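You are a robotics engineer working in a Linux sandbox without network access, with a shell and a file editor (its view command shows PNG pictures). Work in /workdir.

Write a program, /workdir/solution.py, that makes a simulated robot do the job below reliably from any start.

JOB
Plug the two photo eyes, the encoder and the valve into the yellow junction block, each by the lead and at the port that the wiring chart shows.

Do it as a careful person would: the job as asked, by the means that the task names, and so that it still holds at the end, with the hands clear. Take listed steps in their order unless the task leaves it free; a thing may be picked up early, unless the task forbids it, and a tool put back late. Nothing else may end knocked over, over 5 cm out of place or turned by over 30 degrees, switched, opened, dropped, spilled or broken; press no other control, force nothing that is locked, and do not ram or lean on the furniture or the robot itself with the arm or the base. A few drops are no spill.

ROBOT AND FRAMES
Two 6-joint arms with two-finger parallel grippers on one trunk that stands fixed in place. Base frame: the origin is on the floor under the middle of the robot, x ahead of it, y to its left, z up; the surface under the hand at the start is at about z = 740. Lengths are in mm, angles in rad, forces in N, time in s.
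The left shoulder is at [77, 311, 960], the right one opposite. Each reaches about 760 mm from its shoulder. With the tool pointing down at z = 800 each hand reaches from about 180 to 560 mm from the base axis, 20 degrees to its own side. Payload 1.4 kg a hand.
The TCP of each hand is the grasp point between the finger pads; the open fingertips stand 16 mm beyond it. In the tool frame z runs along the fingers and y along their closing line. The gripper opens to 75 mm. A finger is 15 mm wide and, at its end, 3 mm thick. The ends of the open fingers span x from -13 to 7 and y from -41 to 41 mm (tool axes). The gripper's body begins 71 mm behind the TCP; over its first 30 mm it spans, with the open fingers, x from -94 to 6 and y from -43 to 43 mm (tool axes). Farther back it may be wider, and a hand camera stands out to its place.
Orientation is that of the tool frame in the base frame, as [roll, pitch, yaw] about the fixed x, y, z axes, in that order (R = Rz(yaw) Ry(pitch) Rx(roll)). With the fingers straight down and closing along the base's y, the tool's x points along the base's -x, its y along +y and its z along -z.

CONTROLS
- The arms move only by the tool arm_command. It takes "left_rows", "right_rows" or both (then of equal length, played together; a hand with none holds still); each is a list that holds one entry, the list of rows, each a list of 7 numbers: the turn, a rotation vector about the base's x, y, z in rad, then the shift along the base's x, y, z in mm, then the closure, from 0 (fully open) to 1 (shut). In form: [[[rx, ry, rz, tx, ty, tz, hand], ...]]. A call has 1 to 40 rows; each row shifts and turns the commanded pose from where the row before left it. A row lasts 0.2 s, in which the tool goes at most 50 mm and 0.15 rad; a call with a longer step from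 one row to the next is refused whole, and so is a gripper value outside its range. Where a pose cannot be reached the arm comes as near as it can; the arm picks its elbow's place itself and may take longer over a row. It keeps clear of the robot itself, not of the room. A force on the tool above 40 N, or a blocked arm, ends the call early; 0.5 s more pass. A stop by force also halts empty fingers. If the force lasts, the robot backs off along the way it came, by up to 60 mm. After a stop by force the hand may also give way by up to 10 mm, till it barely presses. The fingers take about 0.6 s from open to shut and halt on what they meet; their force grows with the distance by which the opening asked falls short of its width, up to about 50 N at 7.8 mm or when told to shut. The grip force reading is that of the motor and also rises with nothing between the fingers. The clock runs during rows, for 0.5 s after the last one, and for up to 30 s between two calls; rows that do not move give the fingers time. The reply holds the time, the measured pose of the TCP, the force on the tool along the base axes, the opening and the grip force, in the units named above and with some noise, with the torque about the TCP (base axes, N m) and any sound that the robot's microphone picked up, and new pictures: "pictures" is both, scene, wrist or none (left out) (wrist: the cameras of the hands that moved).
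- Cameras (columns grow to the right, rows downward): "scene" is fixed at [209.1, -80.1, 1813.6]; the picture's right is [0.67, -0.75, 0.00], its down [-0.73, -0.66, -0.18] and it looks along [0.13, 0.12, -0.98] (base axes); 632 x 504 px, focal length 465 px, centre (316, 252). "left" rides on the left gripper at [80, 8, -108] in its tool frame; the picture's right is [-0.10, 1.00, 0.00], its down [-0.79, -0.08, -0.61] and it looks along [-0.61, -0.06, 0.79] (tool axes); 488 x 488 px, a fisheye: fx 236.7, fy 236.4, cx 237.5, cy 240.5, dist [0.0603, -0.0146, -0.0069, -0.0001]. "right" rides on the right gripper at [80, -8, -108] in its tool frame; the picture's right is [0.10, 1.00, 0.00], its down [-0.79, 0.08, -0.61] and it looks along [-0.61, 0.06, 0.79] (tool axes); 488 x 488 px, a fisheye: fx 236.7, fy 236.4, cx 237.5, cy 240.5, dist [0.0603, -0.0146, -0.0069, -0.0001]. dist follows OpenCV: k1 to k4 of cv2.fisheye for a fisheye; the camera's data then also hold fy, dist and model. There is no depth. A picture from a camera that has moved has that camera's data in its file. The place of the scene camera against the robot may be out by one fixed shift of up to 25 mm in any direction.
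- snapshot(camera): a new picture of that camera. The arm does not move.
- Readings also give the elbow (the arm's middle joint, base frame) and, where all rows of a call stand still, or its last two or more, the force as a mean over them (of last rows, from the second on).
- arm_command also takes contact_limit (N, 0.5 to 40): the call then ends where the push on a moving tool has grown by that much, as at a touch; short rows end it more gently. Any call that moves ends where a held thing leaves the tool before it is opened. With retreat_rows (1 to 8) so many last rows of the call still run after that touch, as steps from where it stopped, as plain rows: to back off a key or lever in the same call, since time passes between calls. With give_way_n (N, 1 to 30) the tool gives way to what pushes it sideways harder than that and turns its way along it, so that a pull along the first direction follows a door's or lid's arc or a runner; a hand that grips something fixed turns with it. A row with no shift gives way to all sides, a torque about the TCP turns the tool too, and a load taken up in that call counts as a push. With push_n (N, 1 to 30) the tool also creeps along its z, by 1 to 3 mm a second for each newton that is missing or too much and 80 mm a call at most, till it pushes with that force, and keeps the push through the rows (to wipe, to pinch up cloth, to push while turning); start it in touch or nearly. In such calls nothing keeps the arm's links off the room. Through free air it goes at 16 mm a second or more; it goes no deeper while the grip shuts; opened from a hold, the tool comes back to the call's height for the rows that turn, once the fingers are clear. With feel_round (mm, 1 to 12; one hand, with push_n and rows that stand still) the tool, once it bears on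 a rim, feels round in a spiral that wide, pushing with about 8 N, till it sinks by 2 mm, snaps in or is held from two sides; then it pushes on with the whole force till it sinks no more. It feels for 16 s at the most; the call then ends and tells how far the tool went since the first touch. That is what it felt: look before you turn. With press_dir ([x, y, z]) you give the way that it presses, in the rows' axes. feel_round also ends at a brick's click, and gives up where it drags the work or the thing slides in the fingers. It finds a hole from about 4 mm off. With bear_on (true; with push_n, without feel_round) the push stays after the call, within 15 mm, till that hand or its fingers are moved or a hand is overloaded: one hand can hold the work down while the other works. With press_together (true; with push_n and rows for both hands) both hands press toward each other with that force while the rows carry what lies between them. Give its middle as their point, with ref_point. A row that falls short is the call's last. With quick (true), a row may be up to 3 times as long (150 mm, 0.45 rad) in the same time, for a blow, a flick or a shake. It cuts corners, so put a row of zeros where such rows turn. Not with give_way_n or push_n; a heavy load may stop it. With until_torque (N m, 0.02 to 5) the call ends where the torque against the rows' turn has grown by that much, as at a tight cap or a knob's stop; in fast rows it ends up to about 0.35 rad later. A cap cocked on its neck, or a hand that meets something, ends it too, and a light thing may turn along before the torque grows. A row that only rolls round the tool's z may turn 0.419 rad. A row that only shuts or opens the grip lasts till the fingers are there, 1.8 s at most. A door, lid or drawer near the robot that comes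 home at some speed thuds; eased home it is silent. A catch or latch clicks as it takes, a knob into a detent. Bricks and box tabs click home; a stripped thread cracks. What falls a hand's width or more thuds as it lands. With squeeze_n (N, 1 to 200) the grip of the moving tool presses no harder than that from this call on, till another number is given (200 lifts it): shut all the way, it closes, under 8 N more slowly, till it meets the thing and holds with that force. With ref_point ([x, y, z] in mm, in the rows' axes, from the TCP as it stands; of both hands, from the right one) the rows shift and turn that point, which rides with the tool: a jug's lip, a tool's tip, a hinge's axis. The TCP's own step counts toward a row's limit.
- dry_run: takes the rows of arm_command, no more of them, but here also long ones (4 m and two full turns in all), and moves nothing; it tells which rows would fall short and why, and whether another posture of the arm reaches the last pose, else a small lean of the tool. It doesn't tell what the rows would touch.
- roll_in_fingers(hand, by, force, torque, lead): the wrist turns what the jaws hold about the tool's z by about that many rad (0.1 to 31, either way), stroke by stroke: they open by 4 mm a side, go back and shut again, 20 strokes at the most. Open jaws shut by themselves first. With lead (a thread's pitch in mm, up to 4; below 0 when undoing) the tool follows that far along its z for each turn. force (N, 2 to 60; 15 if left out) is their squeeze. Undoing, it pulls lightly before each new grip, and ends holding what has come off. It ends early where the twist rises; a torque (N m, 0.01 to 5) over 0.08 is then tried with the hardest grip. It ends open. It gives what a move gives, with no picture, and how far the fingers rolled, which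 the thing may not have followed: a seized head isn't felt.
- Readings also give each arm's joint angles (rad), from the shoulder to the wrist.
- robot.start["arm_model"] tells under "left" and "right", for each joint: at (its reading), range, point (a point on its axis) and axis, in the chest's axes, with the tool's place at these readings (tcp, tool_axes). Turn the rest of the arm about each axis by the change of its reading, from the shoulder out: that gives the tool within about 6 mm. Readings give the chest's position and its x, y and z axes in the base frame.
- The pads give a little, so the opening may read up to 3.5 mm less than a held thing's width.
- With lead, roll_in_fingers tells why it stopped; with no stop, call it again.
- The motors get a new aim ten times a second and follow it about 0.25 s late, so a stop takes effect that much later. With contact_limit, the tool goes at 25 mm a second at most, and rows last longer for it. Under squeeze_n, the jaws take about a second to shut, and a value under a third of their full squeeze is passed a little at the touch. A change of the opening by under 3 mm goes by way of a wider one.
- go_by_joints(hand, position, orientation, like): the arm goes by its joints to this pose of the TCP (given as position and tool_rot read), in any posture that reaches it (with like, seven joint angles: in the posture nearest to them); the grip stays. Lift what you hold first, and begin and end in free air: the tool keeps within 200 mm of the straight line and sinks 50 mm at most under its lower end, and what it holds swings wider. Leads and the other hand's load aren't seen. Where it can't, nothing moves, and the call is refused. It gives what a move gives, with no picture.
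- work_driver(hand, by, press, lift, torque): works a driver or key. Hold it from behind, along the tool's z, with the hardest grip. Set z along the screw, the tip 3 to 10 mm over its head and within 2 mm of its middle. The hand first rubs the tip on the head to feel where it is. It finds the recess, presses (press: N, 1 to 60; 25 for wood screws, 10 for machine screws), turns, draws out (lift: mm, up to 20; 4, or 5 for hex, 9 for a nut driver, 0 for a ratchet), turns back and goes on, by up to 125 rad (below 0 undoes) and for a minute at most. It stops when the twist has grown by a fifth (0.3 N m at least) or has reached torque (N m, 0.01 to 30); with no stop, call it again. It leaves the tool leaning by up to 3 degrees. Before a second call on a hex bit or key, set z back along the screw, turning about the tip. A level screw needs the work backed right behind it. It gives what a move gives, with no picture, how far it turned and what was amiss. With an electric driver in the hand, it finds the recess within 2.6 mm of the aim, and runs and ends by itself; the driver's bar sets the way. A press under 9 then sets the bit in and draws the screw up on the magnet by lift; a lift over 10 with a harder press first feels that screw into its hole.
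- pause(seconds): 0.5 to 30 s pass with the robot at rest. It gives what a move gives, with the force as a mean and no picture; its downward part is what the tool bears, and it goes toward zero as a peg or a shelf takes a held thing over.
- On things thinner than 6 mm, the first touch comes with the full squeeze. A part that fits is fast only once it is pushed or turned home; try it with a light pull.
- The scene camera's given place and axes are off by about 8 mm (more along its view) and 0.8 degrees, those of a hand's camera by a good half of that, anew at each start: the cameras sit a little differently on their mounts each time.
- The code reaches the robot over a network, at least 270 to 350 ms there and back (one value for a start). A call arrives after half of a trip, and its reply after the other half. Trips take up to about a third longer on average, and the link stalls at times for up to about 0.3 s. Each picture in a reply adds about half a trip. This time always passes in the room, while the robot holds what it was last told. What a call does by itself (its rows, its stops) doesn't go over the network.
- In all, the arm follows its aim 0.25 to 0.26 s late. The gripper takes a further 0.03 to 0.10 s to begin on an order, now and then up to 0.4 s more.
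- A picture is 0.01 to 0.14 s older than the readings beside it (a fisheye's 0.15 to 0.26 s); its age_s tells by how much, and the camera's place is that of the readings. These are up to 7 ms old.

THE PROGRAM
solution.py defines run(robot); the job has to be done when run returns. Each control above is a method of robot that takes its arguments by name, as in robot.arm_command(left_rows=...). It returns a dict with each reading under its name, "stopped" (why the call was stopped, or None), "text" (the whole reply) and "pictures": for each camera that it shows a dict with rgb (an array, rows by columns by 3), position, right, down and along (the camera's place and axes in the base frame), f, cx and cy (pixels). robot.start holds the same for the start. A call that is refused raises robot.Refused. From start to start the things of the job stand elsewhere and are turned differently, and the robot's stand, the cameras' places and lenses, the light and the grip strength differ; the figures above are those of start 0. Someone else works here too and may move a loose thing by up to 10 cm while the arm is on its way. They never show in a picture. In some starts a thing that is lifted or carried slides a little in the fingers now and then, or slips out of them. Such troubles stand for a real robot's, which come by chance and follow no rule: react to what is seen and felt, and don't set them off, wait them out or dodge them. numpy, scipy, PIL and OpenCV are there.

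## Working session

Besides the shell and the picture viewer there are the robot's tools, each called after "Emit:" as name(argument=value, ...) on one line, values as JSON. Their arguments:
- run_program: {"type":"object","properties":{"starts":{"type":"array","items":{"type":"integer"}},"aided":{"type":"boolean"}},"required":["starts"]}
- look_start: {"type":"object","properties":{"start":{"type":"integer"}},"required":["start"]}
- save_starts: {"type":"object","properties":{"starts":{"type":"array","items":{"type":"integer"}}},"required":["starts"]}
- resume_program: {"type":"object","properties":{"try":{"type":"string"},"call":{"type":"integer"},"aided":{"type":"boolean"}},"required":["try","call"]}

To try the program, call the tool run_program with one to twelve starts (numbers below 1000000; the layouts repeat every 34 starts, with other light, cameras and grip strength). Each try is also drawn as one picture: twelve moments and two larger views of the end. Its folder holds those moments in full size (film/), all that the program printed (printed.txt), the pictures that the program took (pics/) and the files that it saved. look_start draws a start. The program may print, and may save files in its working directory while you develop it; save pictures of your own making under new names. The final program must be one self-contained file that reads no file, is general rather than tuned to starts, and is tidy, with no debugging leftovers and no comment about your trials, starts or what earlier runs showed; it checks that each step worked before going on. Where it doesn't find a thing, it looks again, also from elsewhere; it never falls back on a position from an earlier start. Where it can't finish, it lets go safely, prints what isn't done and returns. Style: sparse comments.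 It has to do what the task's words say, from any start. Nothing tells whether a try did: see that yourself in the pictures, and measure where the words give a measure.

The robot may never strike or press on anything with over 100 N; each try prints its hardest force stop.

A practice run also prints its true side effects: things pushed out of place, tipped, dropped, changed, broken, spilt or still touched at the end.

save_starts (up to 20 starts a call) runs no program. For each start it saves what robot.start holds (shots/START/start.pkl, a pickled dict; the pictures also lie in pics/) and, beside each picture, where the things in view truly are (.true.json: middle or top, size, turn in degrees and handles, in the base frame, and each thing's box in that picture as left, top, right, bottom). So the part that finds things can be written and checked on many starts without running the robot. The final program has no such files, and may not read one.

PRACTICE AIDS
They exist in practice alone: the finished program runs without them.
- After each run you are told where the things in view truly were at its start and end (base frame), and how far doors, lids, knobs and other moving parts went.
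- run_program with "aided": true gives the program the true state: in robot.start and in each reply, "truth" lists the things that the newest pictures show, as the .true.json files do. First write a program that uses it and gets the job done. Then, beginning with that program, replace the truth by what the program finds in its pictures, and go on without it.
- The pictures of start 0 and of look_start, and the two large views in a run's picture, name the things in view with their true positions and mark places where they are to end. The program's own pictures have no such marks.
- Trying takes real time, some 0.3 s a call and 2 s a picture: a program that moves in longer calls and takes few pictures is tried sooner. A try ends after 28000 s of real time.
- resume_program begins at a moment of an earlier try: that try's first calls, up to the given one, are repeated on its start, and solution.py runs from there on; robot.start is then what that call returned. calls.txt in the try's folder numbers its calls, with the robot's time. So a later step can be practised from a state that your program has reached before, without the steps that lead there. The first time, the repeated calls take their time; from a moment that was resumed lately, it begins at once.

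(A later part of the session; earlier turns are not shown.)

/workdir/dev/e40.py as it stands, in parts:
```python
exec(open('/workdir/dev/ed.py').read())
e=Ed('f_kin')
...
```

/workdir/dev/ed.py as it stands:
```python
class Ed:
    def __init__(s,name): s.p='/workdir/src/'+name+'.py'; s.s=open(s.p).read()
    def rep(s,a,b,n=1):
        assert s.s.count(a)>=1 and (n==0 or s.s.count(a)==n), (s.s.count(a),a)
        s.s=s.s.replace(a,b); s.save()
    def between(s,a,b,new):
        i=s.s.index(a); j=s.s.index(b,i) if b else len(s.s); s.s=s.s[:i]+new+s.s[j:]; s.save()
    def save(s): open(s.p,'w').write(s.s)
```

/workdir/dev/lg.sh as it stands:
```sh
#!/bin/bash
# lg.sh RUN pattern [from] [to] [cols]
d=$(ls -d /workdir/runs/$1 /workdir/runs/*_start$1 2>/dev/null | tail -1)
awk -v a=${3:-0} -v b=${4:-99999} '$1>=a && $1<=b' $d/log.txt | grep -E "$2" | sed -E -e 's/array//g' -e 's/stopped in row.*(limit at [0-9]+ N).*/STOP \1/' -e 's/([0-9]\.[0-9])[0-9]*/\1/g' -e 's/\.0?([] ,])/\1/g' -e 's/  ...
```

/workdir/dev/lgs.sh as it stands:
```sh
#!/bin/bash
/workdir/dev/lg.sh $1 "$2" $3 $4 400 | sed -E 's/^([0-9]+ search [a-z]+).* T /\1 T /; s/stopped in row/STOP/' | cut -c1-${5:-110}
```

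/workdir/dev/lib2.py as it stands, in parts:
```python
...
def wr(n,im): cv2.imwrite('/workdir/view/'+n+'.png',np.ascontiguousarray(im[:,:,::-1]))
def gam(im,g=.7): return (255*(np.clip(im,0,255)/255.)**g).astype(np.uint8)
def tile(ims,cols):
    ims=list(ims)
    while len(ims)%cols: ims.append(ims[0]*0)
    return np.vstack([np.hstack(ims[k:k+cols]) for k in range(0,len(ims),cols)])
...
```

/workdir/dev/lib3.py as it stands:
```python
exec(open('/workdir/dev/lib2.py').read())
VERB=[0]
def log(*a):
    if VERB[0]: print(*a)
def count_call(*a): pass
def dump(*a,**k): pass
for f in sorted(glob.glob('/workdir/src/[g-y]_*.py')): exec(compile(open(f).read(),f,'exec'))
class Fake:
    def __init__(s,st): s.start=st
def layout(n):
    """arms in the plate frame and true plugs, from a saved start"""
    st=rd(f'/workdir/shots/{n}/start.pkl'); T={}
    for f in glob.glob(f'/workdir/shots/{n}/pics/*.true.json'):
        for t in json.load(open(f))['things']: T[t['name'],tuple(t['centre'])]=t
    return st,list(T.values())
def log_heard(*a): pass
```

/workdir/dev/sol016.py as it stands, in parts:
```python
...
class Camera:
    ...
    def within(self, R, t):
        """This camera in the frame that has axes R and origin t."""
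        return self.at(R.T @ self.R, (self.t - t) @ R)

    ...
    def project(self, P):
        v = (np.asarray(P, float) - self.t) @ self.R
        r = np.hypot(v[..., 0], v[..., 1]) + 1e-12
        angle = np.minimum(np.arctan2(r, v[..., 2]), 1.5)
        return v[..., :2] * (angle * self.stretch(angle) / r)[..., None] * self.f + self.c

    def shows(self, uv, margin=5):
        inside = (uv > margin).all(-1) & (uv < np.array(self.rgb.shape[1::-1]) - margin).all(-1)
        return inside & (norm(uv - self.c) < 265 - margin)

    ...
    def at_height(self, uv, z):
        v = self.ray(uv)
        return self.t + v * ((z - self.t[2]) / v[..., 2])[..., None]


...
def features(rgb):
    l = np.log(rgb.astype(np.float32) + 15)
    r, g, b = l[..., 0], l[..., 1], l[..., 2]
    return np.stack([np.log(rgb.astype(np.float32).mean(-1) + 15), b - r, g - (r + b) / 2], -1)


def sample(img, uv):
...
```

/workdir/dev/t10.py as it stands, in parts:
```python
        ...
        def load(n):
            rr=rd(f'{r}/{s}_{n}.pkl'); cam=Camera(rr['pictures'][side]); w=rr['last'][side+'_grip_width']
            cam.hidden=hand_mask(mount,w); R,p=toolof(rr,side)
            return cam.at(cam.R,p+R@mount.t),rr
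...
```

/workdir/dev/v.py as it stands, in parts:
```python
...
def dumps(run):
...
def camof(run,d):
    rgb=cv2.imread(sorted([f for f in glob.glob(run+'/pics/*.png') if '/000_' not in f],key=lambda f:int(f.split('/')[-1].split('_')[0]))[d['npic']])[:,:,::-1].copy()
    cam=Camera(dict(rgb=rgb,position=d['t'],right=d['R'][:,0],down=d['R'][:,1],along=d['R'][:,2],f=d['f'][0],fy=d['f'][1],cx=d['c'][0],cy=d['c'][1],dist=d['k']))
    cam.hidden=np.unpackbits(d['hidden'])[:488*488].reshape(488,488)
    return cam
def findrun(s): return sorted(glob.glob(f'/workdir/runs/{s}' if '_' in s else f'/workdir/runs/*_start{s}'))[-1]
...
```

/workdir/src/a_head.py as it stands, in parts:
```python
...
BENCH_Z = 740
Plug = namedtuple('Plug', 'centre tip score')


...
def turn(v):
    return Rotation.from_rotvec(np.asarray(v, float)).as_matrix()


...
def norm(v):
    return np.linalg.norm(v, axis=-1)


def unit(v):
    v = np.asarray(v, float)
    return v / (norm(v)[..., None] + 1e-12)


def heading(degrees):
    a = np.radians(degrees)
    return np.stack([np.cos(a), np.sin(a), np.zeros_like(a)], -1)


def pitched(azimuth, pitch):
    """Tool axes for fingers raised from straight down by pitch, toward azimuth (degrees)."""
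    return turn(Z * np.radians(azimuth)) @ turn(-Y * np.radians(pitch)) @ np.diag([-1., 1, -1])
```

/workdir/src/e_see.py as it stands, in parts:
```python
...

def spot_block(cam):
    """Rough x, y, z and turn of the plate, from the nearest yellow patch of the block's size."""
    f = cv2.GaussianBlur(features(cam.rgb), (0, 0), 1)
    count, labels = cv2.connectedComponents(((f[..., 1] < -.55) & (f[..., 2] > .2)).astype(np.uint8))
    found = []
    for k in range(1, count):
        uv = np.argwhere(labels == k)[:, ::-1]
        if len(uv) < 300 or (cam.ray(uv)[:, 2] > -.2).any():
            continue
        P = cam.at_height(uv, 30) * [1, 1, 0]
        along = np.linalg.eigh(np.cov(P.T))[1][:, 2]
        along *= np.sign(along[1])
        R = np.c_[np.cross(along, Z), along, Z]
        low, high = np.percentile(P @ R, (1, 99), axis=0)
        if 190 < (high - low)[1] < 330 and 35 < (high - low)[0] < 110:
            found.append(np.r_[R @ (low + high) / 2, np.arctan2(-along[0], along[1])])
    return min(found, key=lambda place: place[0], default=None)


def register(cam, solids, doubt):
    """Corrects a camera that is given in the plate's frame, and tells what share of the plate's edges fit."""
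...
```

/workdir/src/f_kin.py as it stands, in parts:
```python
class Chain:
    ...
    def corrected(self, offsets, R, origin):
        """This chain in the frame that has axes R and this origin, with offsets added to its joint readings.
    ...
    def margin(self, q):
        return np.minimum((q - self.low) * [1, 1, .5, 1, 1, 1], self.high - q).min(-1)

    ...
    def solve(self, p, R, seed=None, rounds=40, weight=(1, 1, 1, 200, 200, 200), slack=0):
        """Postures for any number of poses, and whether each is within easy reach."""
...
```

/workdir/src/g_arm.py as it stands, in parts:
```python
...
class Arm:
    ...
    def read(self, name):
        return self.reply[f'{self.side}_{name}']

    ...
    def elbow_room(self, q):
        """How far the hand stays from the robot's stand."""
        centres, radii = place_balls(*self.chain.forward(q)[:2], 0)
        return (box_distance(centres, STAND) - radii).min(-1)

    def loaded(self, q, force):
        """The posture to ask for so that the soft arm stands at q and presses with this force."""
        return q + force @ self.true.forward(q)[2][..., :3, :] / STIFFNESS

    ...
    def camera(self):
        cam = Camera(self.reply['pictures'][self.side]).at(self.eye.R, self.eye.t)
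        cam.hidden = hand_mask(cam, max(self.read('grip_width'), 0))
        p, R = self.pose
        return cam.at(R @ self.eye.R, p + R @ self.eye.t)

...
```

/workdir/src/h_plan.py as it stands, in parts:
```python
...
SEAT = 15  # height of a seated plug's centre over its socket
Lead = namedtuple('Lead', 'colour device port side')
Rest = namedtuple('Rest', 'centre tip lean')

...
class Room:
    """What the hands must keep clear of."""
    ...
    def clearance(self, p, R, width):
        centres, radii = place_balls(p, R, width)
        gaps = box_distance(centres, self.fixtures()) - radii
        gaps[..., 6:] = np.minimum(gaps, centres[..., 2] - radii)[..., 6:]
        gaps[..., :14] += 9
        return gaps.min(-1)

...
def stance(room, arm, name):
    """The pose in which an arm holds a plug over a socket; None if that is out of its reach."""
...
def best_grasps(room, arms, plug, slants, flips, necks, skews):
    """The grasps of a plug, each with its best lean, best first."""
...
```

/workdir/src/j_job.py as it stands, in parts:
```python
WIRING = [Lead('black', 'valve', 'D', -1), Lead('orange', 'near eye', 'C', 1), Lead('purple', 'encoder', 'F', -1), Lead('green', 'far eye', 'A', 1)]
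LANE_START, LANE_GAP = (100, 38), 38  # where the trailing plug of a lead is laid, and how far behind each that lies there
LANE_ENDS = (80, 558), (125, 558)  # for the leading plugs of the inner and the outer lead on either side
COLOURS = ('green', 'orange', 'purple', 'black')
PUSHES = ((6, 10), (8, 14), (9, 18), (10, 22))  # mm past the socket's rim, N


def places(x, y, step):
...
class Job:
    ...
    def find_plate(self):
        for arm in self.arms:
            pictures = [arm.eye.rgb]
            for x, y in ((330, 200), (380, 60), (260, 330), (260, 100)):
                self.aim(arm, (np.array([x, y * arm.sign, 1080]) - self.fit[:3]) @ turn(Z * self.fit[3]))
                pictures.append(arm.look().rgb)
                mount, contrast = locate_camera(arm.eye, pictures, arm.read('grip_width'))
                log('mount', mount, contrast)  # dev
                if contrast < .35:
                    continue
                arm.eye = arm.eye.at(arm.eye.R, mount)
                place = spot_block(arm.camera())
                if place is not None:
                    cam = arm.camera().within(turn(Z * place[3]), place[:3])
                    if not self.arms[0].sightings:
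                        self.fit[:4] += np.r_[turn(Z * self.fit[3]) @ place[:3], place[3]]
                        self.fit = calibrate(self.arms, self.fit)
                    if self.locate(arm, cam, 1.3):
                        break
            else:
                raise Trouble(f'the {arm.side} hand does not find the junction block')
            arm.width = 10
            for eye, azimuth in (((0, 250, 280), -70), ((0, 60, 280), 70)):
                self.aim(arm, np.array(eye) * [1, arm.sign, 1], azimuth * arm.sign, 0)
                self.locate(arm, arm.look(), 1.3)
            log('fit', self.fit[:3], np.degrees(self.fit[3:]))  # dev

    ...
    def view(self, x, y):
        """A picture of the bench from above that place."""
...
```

```bash
cd /workdir && ls dev/*.pkl; cat dev/t30.py | head -30; python3 - <<'EOF'
import json,glob
f=sorted(glob.glob('/workdir/shots/12/pics/*.true.json'))
for g in f:
    d=json.load(open(g)); print(g,[k for k in d], [(t['name'],t['centre']) for t in d['things']][:20])
print([t for t in json.load(open(f[-1]))['things'] if 'chart' in t['name']])
EOF
```

```text
dev/ba.pkl
dev/offs.pkl
dev/reg0.pkl
dev/reg1.pkl
dev/regs.pkl
dev/set.pkl
dev/sol.pkl
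exec(open('/workdir/dev/lib3.py').read())
np.set_printoptions(precision=2,suppress=True,linewidth=200)
st,T=layout(0); room=Room()
for (px,py),side,lead,trail,start,end in (((490,0),1,(106,270),(103,-249),(100,38),(80,558)),((490,-100),-1,(259,-318),(245,202),(140,-38),(80,-558)),((490,-100),1,(127,390),(213,-118),(140,38),(125,558)),((340,-50),-1,(143,-238),(106,274),(100,-38),(125,-558))):
    arms=[Arm(Fake(st),s,np.array([px,py,740.])) for s in ('left','right')]
    lead,trail,start,end=(np.r_[v,7.] for v in (lead,trail,start,end)); plug=Plug(lead,unit(lead-trail),1)
    g,rest=plan_slide(room,arms,plug,end,lambda:0); arm=g.arm
    p0,R0,_=g.pose(plug); q0=arm.true.solve(p0+35*Z,R0)[0]
    p,R,_=g._replace(lean=rest.lean,skew=0).pose(rest)
    pts=np.array([p0+35*Z,*(sweep(lead,trail,start,side)+p-rest.centre),p+55*Z])
    total=np.r_[0,np.cumsum(norm(np.diff(pts,axis=0)))]; share=np.linspace(0,1,2+int(total[-1]/25))[1:]
    P=np.stack([np.interp(share*total[-1],total,v) for v in pts.T],-1); Rs=turn(share[:,None]*rotvec(R@R0.T))@R0
    t=time.time(); q=arm.true.nearest(P,Rs,q0); pp,RR,J,_=arm.true.forward(q)
    print(arm.side,g[1:],rest.lean,'len',total[-1].round(),'max dq',np.abs(np.diff(np.vstack([q0,q]),axis=0)).max(0),round(time.time()-t,2))
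    print(np.c_[P,pp-P,np.degrees(rotvec(RR@Rs.swapaxes(1,2)))][::6].round().astype(int).tolist())
/workdir/shots/12/pics/000_left.true.json ['time_s', 'things'] [('orange lead', [508.0, 46.0, 743.0]), ('orange plug', [486.0, 305.0, 747.0]), ('orange plug', [529.0, -213.0, 747.0]), ('green lead', [438.0, -57.0, 743.0]), ('green plug', [437.0, 202.0, 747.0]), ('green plug', [440.0, -317.0, 747.0]), ('purple lead', [604.0, -55.0, 744.0]), ('purple plug', [566.0, 200.0, 746.0]), ('purple plug', [633.0, -311.0, 746.0]), ('black lead', [499.0, -123.0, 743.0]), ('black plug', [472.0, 135.0, 747.0]), ('black plug', [527.0, -382.0, 747.0])]
/workdir/shots/12/pics/000_right.true.json ['time_s', 'things'] [('orange lead', [508.0, 46.0, 743.0]), ('orange plug', [486.0, 305.0, 747.0]), ('orange plug', [529.0, -213.0, 747.0]), ('green lead', [438.0, -57.0, 743.0]), ('green plug', [437.0, 202.0, 747.0]), ('green plug', [440.0, -317.0, 747.0]), ('purple lead', [604.0, -55.0, 744.0]), ('purple plug', [566.0, 200.0, 746.0]), ('purple plug', [633.0, -311.0, 746.0]), ('black lead', [499.0, -123.0, 743.0]), ('black plug', [472.0, 135.0, 747.0]), ('black plug', [527.0, -382.0, 747.0])]
/workdir/shots/12/pics/000_scene.true.json ['time_s', 'things'] [('orange lead', [508.0, 46.0, 743.0]), ('orange plug', [486.0, 305.0, 747.0]), ('orange plug', [529.0, -213.0, 747.0]), ('green lead', [438.0, -57.0, 743.0]), ('green plug', [437.0, 202.0, 747.0]), ('green plug', [440.0, -317.0, 747.0]), ('purple lead', [604.0, -55.0, 744.0]), ('purple plug', [566.0, 200.0, 746.0]), ('purple plug', [633.0, -311.0, 746.0]), ('black lead', [499.0, -123.0, 743.0]), ('black plug', [472.0, 135.0, 747.0]), ('black plug', [527.0, -382.0, 747.0])]
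[]
```

```bash
cd /workdir && cat > dev/t41.py <<'EOF'
exec(open('/workdir/dev/lib3.py').read())
L={}
for n in range(34):
    if not os.path.exists(f'/workdir/shots/{n}/start.pkl'): continue
    st,T=layout(n); pic=st['pictures']['scene']; R=np.c_[pic['right'],pic['down'],pic['along']]; t=np.array(pic['position'])
    def at(uv,z):
        v=np.c_[(np.atleast_2d(uv)-[pic['cx'],pic['cy']])/pic['f'],np.ones(len(np.atleast_2d(uv)))]@R.T; return t+v*((z-t[2])/v[:,2])[:,None]
    S=[x for x in json.load(open(f'/workdir/shots/{n}/pics/000_scene.true.json'))['things'] if 'plug' in x['name']]
    key=[k for k in S[0] if 'box' in k][0]
    sh=np.median([np.array(x['centre'])-at(np.reshape(x[key],(2,2)).mean(0),747)[0] for x in S],0)
    f=cv2.GaussianBlur(features(pic['rgb']),(0,0),1); cnt,lab=cv2.connectedComponents(((f[...,1]<-.55)&(f[...,2]>.2)).astype(np.uint8))
    C=[]
    for k in range(1,cnt):
        uv=np.argwhere(lab==k)[:,::-1]
        if len(uv)>300: P=at(uv,770)+sh; lo,hi=np.percentile(P,(1,99),axis=0); C.append(((lo+hi)/2,hi-lo))
    c,size=min(C,key=lambda c:c[0][0])
    plugs={}
    for x in T:
        if 'plug' in x['name']: plugs.setdefault(x['name'].split()[0],[]).append(np.array(x['centre']))
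    L[n]=dict(plate=c[:2],plugs=plugs,things=T)
    print(n,c[:2].round(),size[:2].round(),[(np.array(x['centre'])[:2]).tolist() for x in T if 'chart' in x['name']],[p[:2].astype(int).tolist() for p in sorted(plugs['purple'],key=lambda p:p[1])])
pickle.dump(L,open('/workdir/dev/layouts.pkl','wb'))
print(T[1])
EOF
python3 dev/t41.py
```

```text
0 [443.   1.] [ 56. 239.] [] [[662, -165], [695, 353]]Traceback (most recent call last):
  File "/workdir/dev/t41.py", line 10, in <module>
    sh=np.median([np.array(x['centre'])-at(np.reshape(x[key],(2,2)).mean(0),747)[0] for x in S],0)
                                                      ~^^^^^
KeyError: 'box'
```

```bash
cd /workdir && sed -i "s/for x in S\],0)/for x in S if key in x],0)/; s/key=\[k for k in S\[0\] if 'box' in k\]\[0\]/key='box'/" dev/t41.py && python3 dev/t41.py
```

```text
0 [443.   1.] [ 56. 239.] [] [[662, -165], [695, 353]]
1 [437.  -2.] [ 58. 248.] [] [[748, -310], [664, 203]]
2 [440. -50.] [ 56. 241.] [] [[677, -392], [654, 127]]
3 [441.   2.] [ 58. 246.] [] [[684, -258], [677, 261]]
4 [ 487. -100.] [ 61. 246.] [] [[749, -420], [736, 100]]
5 [491.   2.] [ 54. 241.] [] [[762, -253], [725, 265]]
6 [ 492. -102.] [ 53. 248.] [] [[709, -469], [729, 50]]
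7 [444.  -8.] [ 52. 248.] [] [[645, -353], [693, 164]]
8 [443.  -4.] [ 54. 249.] [] [[707, -281], [673, 237]]
9 [493.  57.] [ 55. 251.] [] [[705, -166], [596, 335]]
10 [432.  73.] [ 73. 145.] [] [[653, -152], [603, 355]]
11 [ 389. -119.] [ 61. 208.] [] [[627, -496], [633, 24]]
12 [343. -52.] [ 55. 245.] [] [[633, -311], [566, 200]]
13 [341. -49.] [ 53. 239.] [] [[649, -342], [558, 170]]
14 [388. -50.] [ 56. 245.] [] [[581, -304], [642, 212]]
15 [438.   5.] [ 57. 249.] [] [[649, -155], [702, 362]]
16 [492.  -4.] [ 53. 248.] [] [[727, -180], [770, 338]]
17 [437.  39.] [ 55. 159.] [] [[559, -385], [664, 123]]
18 [438.   0.] [ 58. 250.] [] [[741, -357], [655, 155]]
19 [493.   0.] [ 57. 240.] [] [[761, -290], [705, 227]]
20 [442.  19.] [ 58. 263.] [] [[696, -399], [661, 120]]
22 [494.  -2.] [ 57. 240.] [] [[749, -178], [726, 335]]
23 [441.  -1.] [ 56. 245.] [] [[668, -222], [778, 281]]
24 [443.   5.] [ 52. 247.] [] [[686, -329], [682, 191]]
25 [447.  22.] [ 52. 265.] [] [[579, -325], [668, 187]]
26 [435.  17.] [ 56. 253.] [] [[743, -315], [659, 196]]
27 [439.  -5.] [ 55. 238.] [] [[628, -365], [666, 153]]
28 [334.  24.] [ 60. 173.] [] [[568, -435], [590, 84]]
29 [488.  -1.] [ 59. 250.] [] [[646, -361], [754, 142]]
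30 [ 441. -106.] [ 54. 248.] [] [[578, -437], [611, 72]]
31 [492.  53.] [ 56. 242.] [] [[702, -293], [720, 226]]
32 [443.   1.] [ 55. 241.] [] [[552, -367], [659, 139]]
33 [490.  47.] [ 58. 245.] [] [[719, -219], [743, 300]]
{'name': 'orange plug', 'centre': [628.0, 439.0, 747.0], 'size': [14.0, 14.0, 50.0], 'yaw': -174.0, 'tilt': 90, 'foot_top_z': [740.0, 754.0], 'box': [223, 309, 244, 315]}
```

```bash
cd /workdir && cat > dev/t42.py <<'EOF'
exec(open('/workdir/dev/lib3.py').read())
L=pickle.load(open('/workdir/dev/layouts.pkl','rb')); st,_=layout(0); room=Room()
def mk(plate,d4):
    o=np.array([*plate,740.]); arms=[Arm(Fake(st),s,o) for s in ('left','right')]
    for a in arms: a.true=a.chain.corrected(np.radians([0,0,0,d4,0,0]),np.eye(3),o)
    return arms,o
if sys.argv[0].endswith('t42.py'):
  for n,l in L.items():
    for k,c in enumerate(sorted(l['plugs']['purple'],key=lambda p:p[1])):
        if c[0]<(715 if k==0 else 750): continue
        row=[]
        for d4 in (-4,0,4.8):
            arms,o=mk(l['plate'],d4)
            g=best_grasps(room,arms,Plug(c-o,heading(-90. if k==0 else 90.),1),SLANTS,[1,-1],[0,1],[0])
            row.append('%d/%d/%d/%d c%d'%(*g[0][1:5],g[0].cost) if g else '-')
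        print(n,c[:2],row)
EOF
OMP_NUM_THREADS=1 python3 dev/t42.py
```

```text
1 [ 748. -310.] ['88/-1/50/1 c62', '88/1/45/1 c59', '88/1/45/1 c59']
4 [ 749. -420.] ['88/1/50/1 c62', '88/1/45/1 c59', '88/1/45/1 c59']
5 [ 762. -253.] ['88/-1/55/1 c73', '88/-1/50/1 c62', '88/-1/50/1 c62']
16 [ 727. -180.] ['88/-1/45/1 c59', '88/-1/40/1 c57', '88/-1/40/1 c57']
16 [770. 338.] ['102/1/-55/1 c75', '88/1/-50/1 c65', '88/1/-50/1 c65']
18 [ 741. -357.] ['88/1/50/1 c62', '88/1/40/1 c58', '88/1/40/1 c58']
19 [ 761. -290.] ['102/1/50/1 c70', '88/1/50/1 c62', '88/1/50/1 c62']
22 [ 749. -178.] ['88/-1/50/1 c68', '88/-1/50/1 c62', '88/-1/50/1 c62']
23 [778. 281.] ['102/1/-55/1 c88', '102/1/-50/1 c70', '102/1/-50/1 c70']
26 [ 743. -315.] ['88/1/50/1 c62', '88/1/45/1 c59', '88/1/45/1 c59']
29 [754. 142.] ['88/-1/-55/1 c80', '88/-1/-50/1 c64', '88/-1/-50/1 c64']
33 [ 719. -219.] ['88/-1/40/1 c57', '88/-1/35/1 c54', '88/-1/35/1 c54']
```

```bash
cd /workdir && cat > dev/t43.py <<'EOF'
exec(open('/workdir/dev/v.py').read().split("if __name__")[0])
A=pickle.load(open('/workdir/dev/regs.pkl','rb'))
S=[]
for run in sorted(glob.glob('/workdir/runs/025_*')):
    D=dumps(run); O=[a['O'] for a in A if run.endswith(a['run'])][0]
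    ch=[t for d in D[:40] for t in d['truth'] or [] if 'chart' in t['name']]
    print(run[-7:],O,ch[:1])
    for d in D:
        if d['tag']=='chart':
            cam=camof(run,d); pl,share=register(cam,PLATE,.6)
            S.append(dict(run=run[-7:],cam=cam,reg=pl,share=share,O=O,chart=ch[0] if ch else None))
print([round(s['share'],2) for s in S])
for s in S: s['cam']=s['cam'].__dict__; s['reg']=s['reg'].__dict__
pickle.dump(S,open('/workdir/dev/charts.pkl','wb'))
EOF
OMP_NUM_THREADS=1 python3 dev/t43.py
```

```text
_start0 [439.4   0.  740. ] [{'name': 'wiring chart', 'centre': [846.0, -16.0, 873.0], 'size': [420.0, 193.0, 265.0], 'yaw': -94.0, 'tilt': 0, 'foot_top_z': [740.0, 1005.0]}]
start27 [439.4   0.  740. ] [{'name': 'wiring chart', 'centre': [821.0, -26.0, 873.0], 'size': [420.0, 193.0, 265.0], 'yaw': -91.0, 'tilt': 0, 'foot_top_z': [740.0, 1005.0]}]
start38 [ 489.4 -100.   740. ] [{'name': 'wiring chart', 'centre': [877.0, -50.0, 873.0], 'size': [420.0, 193.0, 265.0], 'yaw': -89.0, 'tilt': 0, 'foot_top_z': [740.0, 1005.0]}]
start39 [489.4   0.  740. ] [{'name': 'wiring chart', 'centre': [876.0, 9.0, 873.0], 'size': [420.0, 193.0, 265.0], 'yaw': -83.0, 'tilt': 0, 'foot_top_z': [740.0, 1005.0]}]
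start40 [ 489.4 -100.   740. ] [{'name': 'wiring chart', 'centre': [873.0, -60.0, 873.0], 'size': [420.0, 193.0, 265.0], 'yaw': -86.0, 'tilt': 0, 'foot_top_z': [740.0, 1005.0]}]
start46 [339.4 -50.  740. ] [{'name': 'wiring chart', 'centre': [725.0, 21.0, 873.0], 'size': [420.0, 193.0, 265.0], 'yaw': -97.0, 'tilt': 0, 'foot_top_z': [740.0, 1005.0]}]
start57 [439.4   0.  740. ] [{'name': 'wiring chart', 'centre': [839.0, -53.0, 873.0], 'size': [420.0, 193.0, 265.0], 'yaw': -84.0, 'tilt': 0, 'foot_top_z': [740.0, 1005.0]}]
start62 [339.4 -50.  740. ] [{'name': 'wiring chart', 'centre': [752.0, 39.0, 873.0], 'size': [420.0, 193.0, 265.0], 'yaw': -94.0, 'tilt': 0, 'foot_top_z': [740.0, 1005.0]}]
[0.0, np.float64(0.82), 0.0, np.float64(0.81), 0.0, np.float64(0.82), 0.0, np.float64(0.83), 0.0, np.float64(0.86), 0.0, np.float64(0.87), 0.0, np.float64(0.81), 0.0, np.float64(0.84), 0.0, np.float64(0.87), 0.0, np.float64(0.79), 0.0, np.float64(0.83), 0.0, np.float64(0.79), 0.0, np.float64(0.87), 0.0, np.float64(0.79), 0.0, np.float64(0.87), 0.0, np.float64(0.84)]
```

```bash
cd /workdir && cat > dev/t44.py <<'EOF'
exec(open('/workdir/dev/lib3.py').read())
S=pickle.load(open('/workdir/dev/charts.pkl','rb'))
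def mkcam(d):
    c=Camera.__new__(Camera); c.__dict__.update(d); return c
if sys.argv[0].endswith('t44.py'):
  ims=[]
  for s in [S[k] for k in (1,3,13,15,21,27)]:
    cam=mkcam(s['reg']); c=np.array(s['chart']['centre'])-s['O']; a=s['chart']['yaw']
    right=heading(a*1.); back=np.cross(Z,right); foot=c*[1,1,0]-96.5*back; up=unit(96.5*back+265*Z)
    v,u=np.meshgrid(np.arange(300,-20,-1.),np.arange(-230,230,1.),indexing='ij')
    im=gam(sample(cam.image,cam.project(foot+u[...,None]*right+v[...,None]*up)),1).copy()
    for k in range(0,300,50): im[300-k,::4]=255,0,0
    for k in range(-200,201,50): im[::4,230+k]=255,0,0
    ims.append(im)
  wr('a',tile(ims,3))
EOF
OMP_NUM_THREADS=1 python3 dev/t44.py
```

```text
(no output)
```

View /workdir/view/a.png

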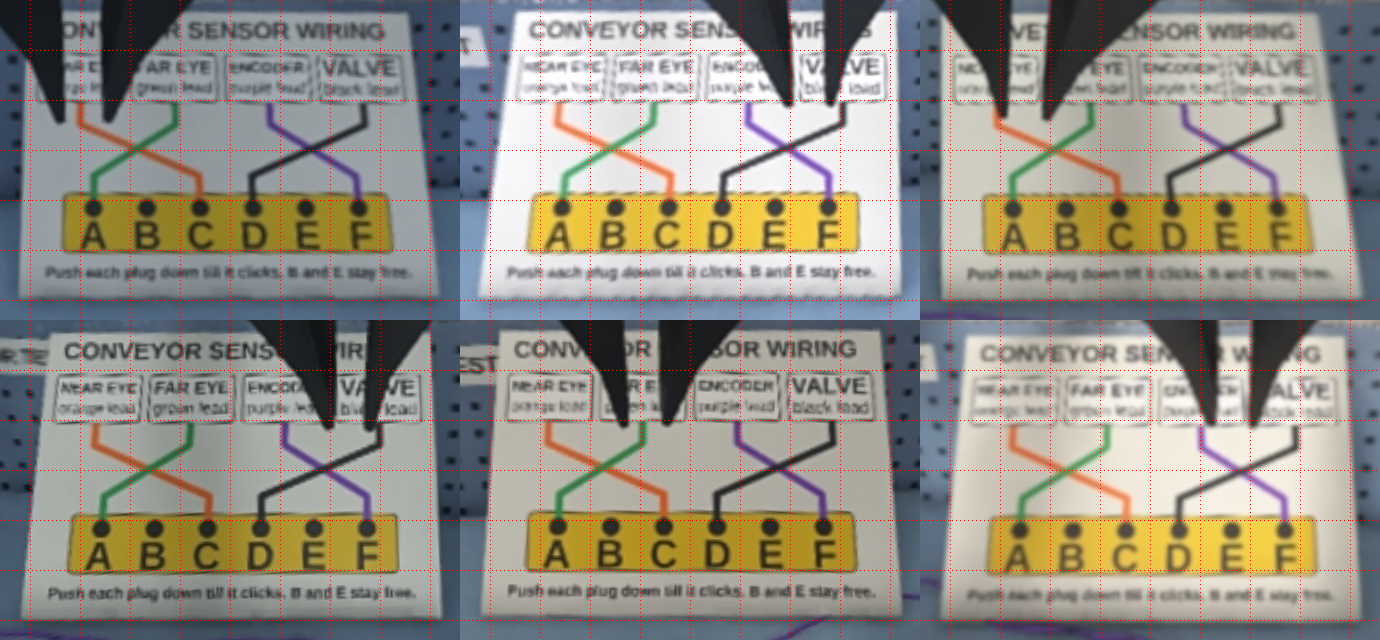

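```bash
cd /workdir && sed -i 's/up=unit(96.5\*back+265\*Z)/up=unit(np.tan(np.radians(30))*back+Z)/; s/np.arange(300,-20,-1.)/np.arange(320,-20,-1.)/; s/im\[300-k/im[320-k/; s/range(0,300,50)/range(0,301,50)/' dev/t44.py && OMP_NUM_THREADS=1 python3 dev/t44.py
```

```text
(no output)
```

View /workdir/view/a.png

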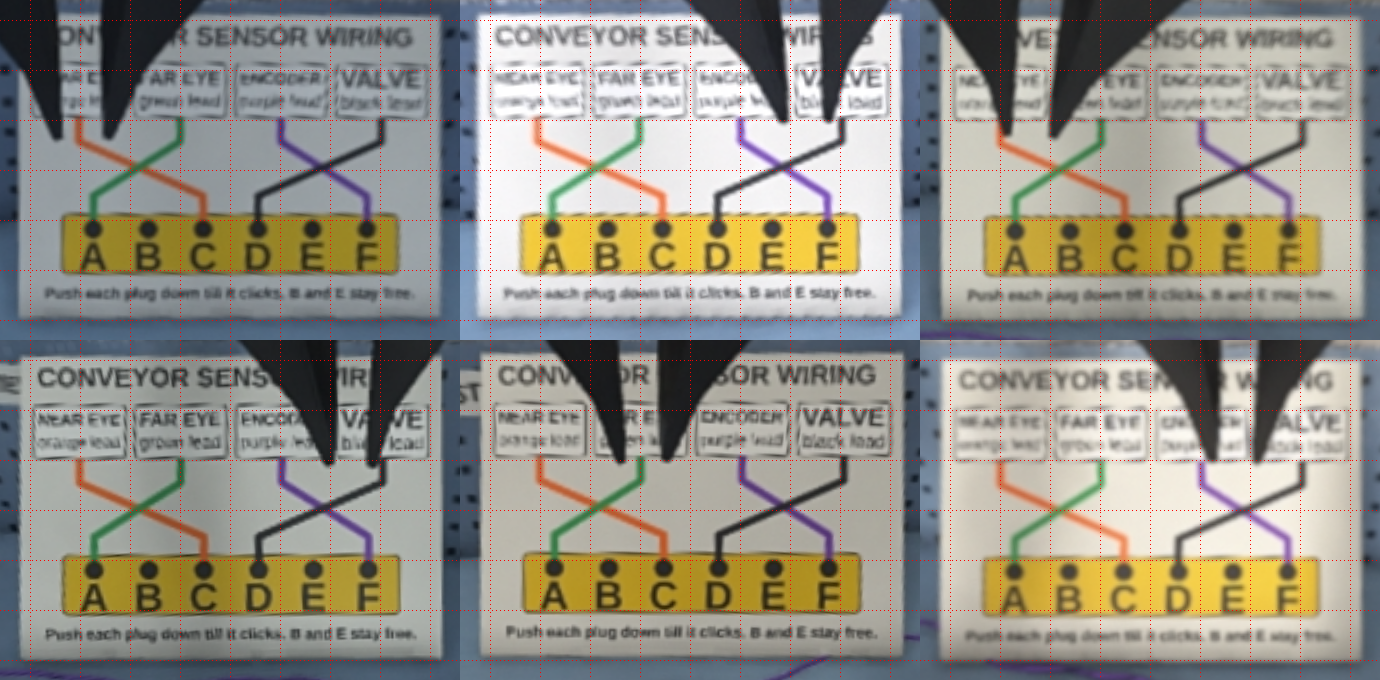

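```bash
cd /workdir
cat > dev/chart_track.py <<'EOF'
exec(open('/workdir/dev/v.py').read().split("if __name__")[0])
for r in sys.argv[1:]:
    last=None; o=[]
    for d in dumps(findrun(r)):
        for t in d['truth'] or []:
            if 'chart' in t['name']:
                v=(*map(int,t['centre'][:2]),int(t['yaw']),t['tilt'])
                if v!=last: o.append((d['call'],v)); last=v
    print(r,o[:8])
EOF
OMP_NUM_THREADS=1 python3 dev/chart_track.py $(cd runs; ls -d 02[0345]_start46 025_start57 025_start39 025_start62); dev/lgs.sh 023_start46 '###|plan' 0 999 | head -20
```

```text
26 plan 59.7 left [75 1 0 0 0 0.5] [80 558 100 0]
51 ### green slid out [100.2 -267.6 9.3] [99.5 551.4 47]
55 plan 57.8 left [75 1 0 0 0 0.5] [125 558 100 0]
79 ### orange slid out [188.2 -163 9.3] [22.9 498.4 207]
84 plan inf right [75 1 0 0 0 0.5] [125 -558 -90 -20]
84 ### the plug is out of reach
88 plan inf right [75 1 0 0 0 0.5] [125 -558 -90 -20]
88 ### the plug is out of reach
92 plan inf right [75 1 0 0 0 0.5] [125 -558 -90 -20]
92 ### the plug is out of reach
96 plan inf right [88 -1 10 0 0 10.8] [80 -558 -90 -20]
96 ### the plug is out of reach
100 plan inf right [88 -1 10 0 0 10.8] [80 -558 -90 -20]
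100 ### the plug is out of reach
104 plan inf right [88 -1 10 0 0 10.8] [80 -558 -90 -20]
104 ### the plug is out of reachTraceback (most recent call last):
  File "/workdir/dev/chart_track.py", line 4, in <module>
    for d in dumps(findrun(r)):
             ~~~~~^^^^^^^^^^^^
  File "<string>", line 5, in dumps
FileNotFoundError: [Errno 2] No such file or directory: '/workdir/runs/020_start46/dumps.pkl'
```

```bash
cd /workdir && OMP_NUM_THREADS=1 python3 dev/chart_track.py 023_start46 025_start46 025_start57 025_start39 025_start62; ls runs/025_start46/film runs/025_start57/film; awk '$1>=300 && $1<=312' runs/025_start46/calls.txt | head -14 | tr '\n' ';'
```

```text
023_start46 [(2, (725, 21, -97, 0))]
025_start46 [(2, (725, 21, -97, 0)), (314, (551, -267, -94, 1)), (329, (564, -270, -96, 1)), (331, (572, -272, -98, 1)), (333, (579, -272, -98, 1)), (340, (582, -272, -99, 1)), (350, (594, -274, -101, 1)), (354, (595, -275, -101, 1))]
025_start57 [(6, (839, -53, -84, 0)), (288, (693, -224, -37, 2)), (304, (714, -241, -40, 2)), (309, (753, -250, -48, 2)), (311, (768, -244, -52, 2)), (313, (770, -241, -53, 2)), (315, (792, -234, -59, 2)), (327, (801, -233, -63, 2))]
025_start39 [(4, (876, 9, -83, 0))]
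025_start62 [(3, (752, 39, -94, 0))]
runs/025_start46/film:
00_0s.png
01_63s.png
02_158s.png
03_261s.png
04_413s.png
05_642s.png
06_984s.png
07_1223s.png
08_1528s.png
09_1888s.png
10_2612s.png
11_2909s.png

runs/025_start57/film:
00_0s.png
01_125s.png
02_267s.png
03_658s.png
04_1018s.png
05_1574s.png
06_2163s.png
07_3128s.png
08_3665s.png
09_4518s.png
10_5286s.png
11_6239s.png
300 747.2 s arm_command;301 748.7 s arm_command;302 750.5 s arm_command;303 751.5 s arm_command;304 762.3 s arm_command;305 771.2 s arm_command;306 772.8 s arm_command;307 774.0 s arm_command;308 775.1 s arm_command;309 776.4 s arm_command;310 778.1 s arm_command;311 779.8 s arm_command;312 781.3 s arm_command;
```

```bash
cd /workdir && cat > dev/e41.py <<'EOF'
exec(open('/workdir/dev/ed.py').read())
e=Ed('e_see')
e.between("def spot_block(cam):","    f = cv2.GaussianBlur(features(cam.rgb)",'''def spot_bar(cam, height, lengths, widths):
    """Rough x, y, z and turn of the ground under the nearest yellow bar of this size; None if there is none."""
''')
e.rep("cam.at_height(uv, 30)","cam.at_height(uv, height)")
e.rep("if 190 < (high - low)[1] < 330 and 35 < (high - low)[0] < 110:","if lengths[0] < (high - low)[1] < lengths[1] and widths[0] < (high - low)[0] < widths[1]:")
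e=Ed('j_job')
e.rep("spot_block(arm.camera())","spot_bar(arm.camera(), 30, (190, 330), (35, 110))")
e.rep("WIRING = [Lead('black', 'valve', 'D', -1), Lead('orange', 'near eye', 'C', 1), Lead('purple', 'encoder', 'F', -1), Lead('green', 'far eye', 'A', 1)]\n","")
e.rep("COLOURS = ('green', 'orange', 'purple', 'black')\n","")
e=Ed('h_plan')
e.rep("Lead = namedtuple('Lead', 'colour device port side')\n","")
e=Ed('a_head')
e.rep("Plug = namedtuple('Plug', 'centre tip score')\n","COLOURS = ('green', 'orange', 'purple', 'black')\nLead = namedtuple('Lead', 'colour device port side')\nPlug = namedtuple('Plug', 'centre tip score')\n")
open('/workdir/src/e_wiring.py','w').write('''# Chart frame: x into its face, y to the left, z up the face from its foot; mm.
CHART_LEAN = turn(Y * np.radians(30))
CHART_PORTS = {port: (0, 137.5 - 55 * k, 117) for k, port in enumerate('ABCDEF')}
CHART_DEVICES = {name: (0, 152 - 101.3 * k, 189) for k, name in enumerate(('near eye', 'far eye', 'encoder', 'valve'))}
CHART = [Box('label', (0, 1), (-210, 210), (0, 303)), Box('yellow', (-.2, 0), (-168, 168), (47, 106)),
         *[Cyl('black', 0, (y, 91), 9, (-.4, -.2)) for _, y, _ in CHART_PORTS.values()]]


def line_colour(cam, place):
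    """The colour of the upright line at this place of the chart: '' for bare paper, None where it is not in view."""
    uv = cam.project(np.add(place, [[(0, y, z) for z in (-3, 0, 3)] for y in range(-16, 17, 2)]))
    if not cam.shows(uv).all() or sample(cam.hidden, uv).any():
        return None
    across = features(sample(cam.image, uv).mean(1))
    inks = (across[5:-5] - across[across[:, 0].argmax()]) / SPREAD
    ink = inks[norm(inks).argmax()]
    looks = unit(np.array([np.subtract(LOOKS[colour], LOOKS['label']) for colour in COLOURS]) / SPREAD)
    log('   ink', ink, looks @ unit(ink))  # dev
    return COLOURS[(looks @ ink).argmax()] if norm(ink) > 1.2 else ''


def read_chart(cam):
    """The leads that the chart asks for and the two ends of its foot; None unless the picture shows all of it."""
    place = spot_bar(cam, 66, (280, 440), (30, 200))
    if place is None:
        return None
    axes = turn(Z * place[3])
    face, share = register(cam.within(axes @ CHART_LEAN, place[:3] - 38 * axes[:, 0]), CHART, 1.5)
    log('chart', place, share)  # dev
    devices, ports = ({name: line_colour(face, at) for name, at in names.items()} for names in (CHART_DEVICES, CHART_PORTS))
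    if share < .4 or Counter(devices.values()) != Counter(COLOURS) or Counter(ports.values()) != Counter(COLOURS + ('', '')):
        return None
    leads = [Lead(colour, device, port, np.sign(SOCKETS[device][1])) for device, colour in devices.items() for port in ports if ports[port] == colour]
    return leads, (cam.t + (np.outer([-210, 210], Y) - face.t) @ face.R @ cam.R.T) * [1, 1, 0]


''')
EOF
python3 dev/e41.py && cat > dev/t45.py <<'EOF'
exec(open('/workdir/dev/t44.py').read().split("if sys.argv")[0])
np.set_printoptions(precision=1,suppress=True,linewidth=200)
INK=[]
def log(tag,*a):
    if 'ink' in tag: INK.append((a[0],a[1]))
    else: LAST[:]=a
LAST=[]
for s in S:
    cam=mkcam(s['reg']); c=np.array(s['chart']['centre'])-s['O']; right=heading(s['chart']['yaw']*1.); foot=c*[1,1,0]-96.5*np.cross(Z,right)
    LAST[:]=[]; r=read_chart(cam)
    print(s['run'],LAST and '%.2f'%LAST[1], r and (''.join(l.colour[0]+l.device[0]+l.port+' ' for l in r[0]), (r[1]-[foot+210*right,foot-210*right])[:,:2].ravel()))
m=np.array([norm(i) for i,_ in INK]); print(np.sort(m)[::8]); print(np.sort(m[m<2.5])[-20:]); c=np.sort(np.array([c for i,c in INK if norm(i)>1.2]),1); print('margin',np.sort(c[:,-1]-c[:,-2])[:10]*100)
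EOF
OMP_NUM_THREADS=1 python3 dev/t45.py | sed 's/array//'
```

```text
_start0 0.84 None
_start0 0.82 None
_start0 0.81 None
_start0 0.84 ('onC gfA peF bvD ', ([-3.5, -0.8, -4.3, -0.8]))
start27 0.82 None
start27 0.84 ('onC gfA peF bvD ', ([-2.4,  3.1, -3. ,  3.1]))
start27 0.78 None
start27 0.84 ('onC gfA peF bvD ', ([-5.3, -0.2, -0.5, -0.3]))
start38 0.82 ('onC gfA peF bvD ', ([ 3.2,  1.5, -2.5,  1.3]))
start38 0.82 None
start38 0.80 None
start38 0.84 None
start39 0.66 None
start39 0.73 None
start39 0.80 None
start39 0.81 None
start40 0.80 ('onC gfA peF bvD ', ([-0.2, -0.4, -5.1, -0.8]))
start40 0.80 ('onC gfA peF bvD ', ([-1.7, -1.1, -5.5, -1.4]))
start40 0.69 None
start40 0.71 ('onC gfA peF bvD ', ([-1.7, -2.4, -4.7, -2.6]))
start46 0.80 None
start46 0.83 ('onC gfA peF bvD ', ([-3.5, -0.1, -1.1, -0.4]))
start46 0.81 None
start46 0.83 None
start57 0.81 None
start57 0.82 None
start57 0.67 None
start57 0.72 ('onC gfA peF bvD ', ([-2.5, -1.3, -4.3, -1.5]))
start62 0.79 None
start62 0.78 ('onC gfA peF bvD ', ([-1.5, -0.5, -4.7, -0.3]))
start62 0.80 None
start62 0.80 ('onC gfA peF bvD ', ([-3.6, -1.8, -4.4, -1.8]))
[ 0.   0.   0.1  0.1  0.1  0.1  0.1  0.2  2.2  2.9  3.1  3.3  3.4  3.5  3.6  3.8  4.3  5.   5.2  5.5  5.7  5.9  6.1  6.3  6.4  6.6  6.7  6.9  7.1  7.2  7.2  7.4  7.6  7.9  8.3  8.8  9.4 10.1]
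[0.1 0.1 0.1 0.1 0.1 0.1 0.1 0.1 0.2 0.2 0.2 0.2 0.2 0.2 0.2 0.3 2.2 2.4 2.5 2.5]
margin [51.  53.3 53.7 54.1 54.1 55.  56.4 56.5 56.6 57.5]
```

```bash
cd /workdir && cat > dev/t46.py <<'EOF'
exec(open('/workdir/dev/t42.py').read().split("if sys.argv")[0])
np.set_printoptions(precision=0,suppress=True,linewidth=220)
az=np.arange(-75,76,5.)
def parts(room,arm,name,slant=SLANT):
    R=np.array([pitched(a,slant) for a in az]); p=SOCKETS[name]+(SEAT+4.5)*Z-R@PAD
    (low,m),(_,ab)=(arm.solve(p+r*Z,R) for r in (0,50)); pr=arm.loaded(low,-24*Z)
    return np.min([m,ab,arm.true.margin(pr)],0)*100,room.clearance(p,R,24),arm.elbow_room(pr),arm.elbow_room(low)
arms,o=mk((340,-50),0)
room.seated={'A':'green','C':'orange','F':'purple'}
print(az)
for arm in arms:
    print(arm.side)
    for v in parts(room,arm,'D'): print(v)
def log(*a): OUT.append(a[1:])
for plate in ((330,0),(340,-50),(390,-100),(390,-50),(440,-100),(440,0),(440,60),(490,-100),(490,0),(490,60)):
    row=[]
    for name,seated in (('A',''),('C','A'),('F','AC'),('D','ACF'),('D','AF'),('C','AFD'),('far eye','ACFD'),('encoder','ACFD'),('near eye',['far eye']),('valve',['encoder'])):
        room.seated={s:'green' for s in seated}; w=[]
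        for d4 in (-4,4.8):
            arms,o=mk(plate,d4); OUT=[]
            for arm in arms: stance(room,arm,name)
            w.append(min(OUT,key=lambda v:v[3]))
        w=max(w,key=lambda v:v[3]); row.append('%s:%s%d/%.0f'%(name[:3],w[1][0],w[2],w[3]))
    print(plate,*row)
EOF
OMP_NUM_THREADS=1 python3 dev/t46.py
```

```text
[-75. -70. -65. -60. -55. -50. -45. -40. -35. -30. -25. -20. -15. -10.  -5.   0.   5.  10.  15.  20.  25.  30.  35.  40.  45.  50.  55.  60.  65.  70.  75.]
left
[  62.   59.   56.   53.   52.   52.   53.   55.   58.   61.   65.   69.   69.   61.   53.   47.   42.   38.   35.   34.   25.    4. -100. -100. -100. -100. -100. -100. -100. -100. -100.]
[-15.  -7.  -2.  -3.  -4.  -3.  -2.   1.   4.   6.   7.   8.   9.  10.  12.  14.  16.  18.  18.  18.  18.  18.  18.  18.  14.   7.  -0.  -7.  -8.  -8.  -7.]
[ 69.  56.  44.  33.  24.  15.   8.   2.  -4.  -8. -12. -15. -18. -20. -22. -24. -24. -23. -20. -13.  -3.  10.  21.  30.  38.  45.  53.  61.  70.  78.  86.]
[113. 103.  93.  83.  75.  67.  60.  54.  46.  39.  33.  28.  24.  21.  20.  19.  20.  21.  24.  28.  33.  39.  46.  52.  58.  65.  71.  77.  83.  90.  96.]
right
[-100. -100. -100. -100. -100. -100. -100.    3.   20.   34.   34.   37.   41.   46.   43.   36.   31.   26.   22.   19.   16.   15.   14.   14.   14.   16.   18.   21.   24.   29.   34.]
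[-15.  -7.  -2.  -3.  -4.  -3.  -2.   1.   4.   6.   7.   8.   9.  10.  12.  14.  16.  18.  18.  18.  18.  18.  18.  18.  14.   7.  -0.  -7.  -8.  -8.  -7.]
[114. 101.  89.  77.  65.  54.  43.  31.  15.   1. -10. -18. -23. -26. -28. -30. -31. -31. -31. -31. -29. -26. -22. -16.  -7.   3.  15.  27.  42.  57.  74.]
[113. 104.  96.  87.  79.  70.  62.  54.  46.  39.  33.  28.  24.  21.  20.  19.  20.  21.  24.  28.  33.  39.  46.  54.  60.  67.  75.  83.  93. 103. 113.]
(330, 0) A:r60/32 C:r60/37 F:l-60/32 D:l-65/65 D:l-60/37 C:r65/65 far:r55/21 enc:r-45/15 nea:l-55/18 val:r55/18
(340, -50) A:r55/28 C:r60/36 F:l-50/19 D:l-55/65 D:l-55/25 C:r-35/49 far:r50/19 enc:l-45/15 nea:l45/15 val:r40/13
(390, -100) A:l15/5 C:l-15/5 F:l-5/3 D:l15/5 D:l-10/3 C:l-15/5 far:r10/4 enc:r-40/13 nea:r5/3 val:r20/7
(390, -50) A:r-15/5 C:l15/5 F:l-10/3 D:l15/5 D:l-15/5 C:r-15/6 far:r10/3 enc:l-25/8 nea:r20/7 val:r30/11
(440, -100) A:l0/0 C:l0/0 F:r-5/2 D:l0/0 D:l0/0 C:l0/0 far:l0/0 enc:r0/7 nea:l5/2 val:r0/0
(440, 0) A:l0/0 C:l0/0 F:l0/0 D:l0/0 D:l0/0 C:l0/0 far:l5/2 enc:r0/0 nea:l25/10 val:r0/5
(440, 60) A:l0/0 C:l0/0 F:l0/0 D:l0/0 D:l0/0 C:l0/0 far:l20/7 enc:l0/0 nea:l-20/7 val:r-5/2
(490, -100) A:l0/0 C:l0/0 F:r0/0 D:l0/0 D:l0/0 C:l0/0 far:l0/0 enc:r0/0 nea:l0/0 val:r0/0
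(490, 0) A:l0/0 C:l0/0 F:l0/0 D:l0/0 D:l0/0 C:l0/0 far:l0/0 enc:r0/0 nea:l0/0 val:r0/0
(490, 60) A:l0/0 C:l0/0 F:l0/0 D:l0/0 D:l0/0 C:l0/0 far:l0/0 enc:r0/0 nea:l0/0 val:r0/0
```

```bash
cd /workdir && for r in 024_start62 025_start62 025_start46; do echo $r; dev/lg.sh $r 'stance [A-F]|### .* in$|!! .*reach' 0 9999 90 | awk '!($2=="stance" && $NF=="inf")' | uniq -f1 | head -14 | tr '\n' ';'; echo; done; python3 - <<'EOF'
import glob,collections
C=collections.Counter()
for f in glob.glob('/workdir/runs/02[45]_*/log.txt'):
    last=None
    for l in open(f):
        w=l.split()
        if len(w)>2 and w[2]=='push': last=int(w[0])
        if 'heard' in l and 'snap' in l and '!!' in l and last: C[int(w[0])-last]+=1
print(sorted(C.items()))
EOF
```

```text
024_start62
332 stance F left -45 15.0;332 stance F right -40 16.0;370 ### purple F in;370 stance A left 35 25.4;370 stance A right 55 25.0;413 ### green A in;413 stance D left -50 16.6;413 stance D right -35 24.8;503 !! right hand out of reach approached as far as the arm can: row 6 row 6: the arm woul;504 ### black D in;504 stance C left -45 36.8;504 stance C right -35 33.2;562 !! right hand out of reach approached as far as the arm can: row 5 row 5: the arm woul;563 ### orange C in;
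025_start62
71 stance A left 35 26.5;71 stance A right 55 25.0;109 ### green A in;199 stance C left -45 36.2;199 stance C right 60 32.2;264 ### orange C in;313 stance F left -45 15.0;313 stance F right -40 16.4;356 ### purple F in;365 stance D left 25 51.5;365 stance D right -35 53.6;414 stance D left 25 51.5;414 stance D right -35 53.6;424 stance D left 25 51.5;
025_start46
71 stance A left -65 35.5;71 stance A right 55 25.0;115 ### green A in;203 stance C left -45 47.6;203 stance C right 60 32.2;272 ### orange C in;321 stance F left -50 16.6;321 stance F right -40 16.6;375 ### purple F in;384 stance D left 30 55.8;384 stance D right -35 56.6;433 stance D left 30 55.8;433 stance D right -35 56.6;443 stance D left 30 55.8;
[(1, 18), (2, 81), (3, 3), (4, 2)]
```

```bash
cd /workdir && grep -E '^(49[89]|50[0-4]|56[0-3]) ' runs/024_start62/log.txt | grep -v 'reg\|held' | cut -c1-260; grep -h 'out of reach' runs/02[45]*/log.txt | grep tail | sed -E 's/^[0-9]+ [0-9]+ +//; s/[0-9]+/N/g' | cut -c1-220 | sort | uniq -c | sort -rn | head
```

```text
499 1355   tail: heard: snap
499 1355   !! heard: snap
500 1356   slid 0.56 0.55 [1.68 0.36 0.26] [-0.81 -2.76  1.47]
500 1356  push [-0.47  0.42 15.05] [ 0.02  0.01 -1.  ] [ -1.1    1.84 -14.46] [-0.3, 1.3, 13.6] heard: snap T [350. -69. 795.] 1
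503 1365   !! right hand out of reach, approached as far as the arm can: row 6 (row 6: the arm would meet the robot's body; short by 6.0 mm and 0.035 rad)
504 1366 seated D [-0.14 -0.02 14.95] 0.81
504 1366 ### black D in
504 1366 stance C left -45.00 36.83
504 1366 stance C right -35.00 33.20
562 1491   !! right hand out of reach, approached as far as the arm can: row 5 (row 5: the arm would meet the robot's body; short by 5.0 mm and 0.017 rad)
563 1492 seated C [-0.22 -0.07 15.02] 0.89
563 1492 ### orange C in
563 1492 stance encoder left -35.00 11.67
563 1492 stance encoder right -40.00 13.70
```

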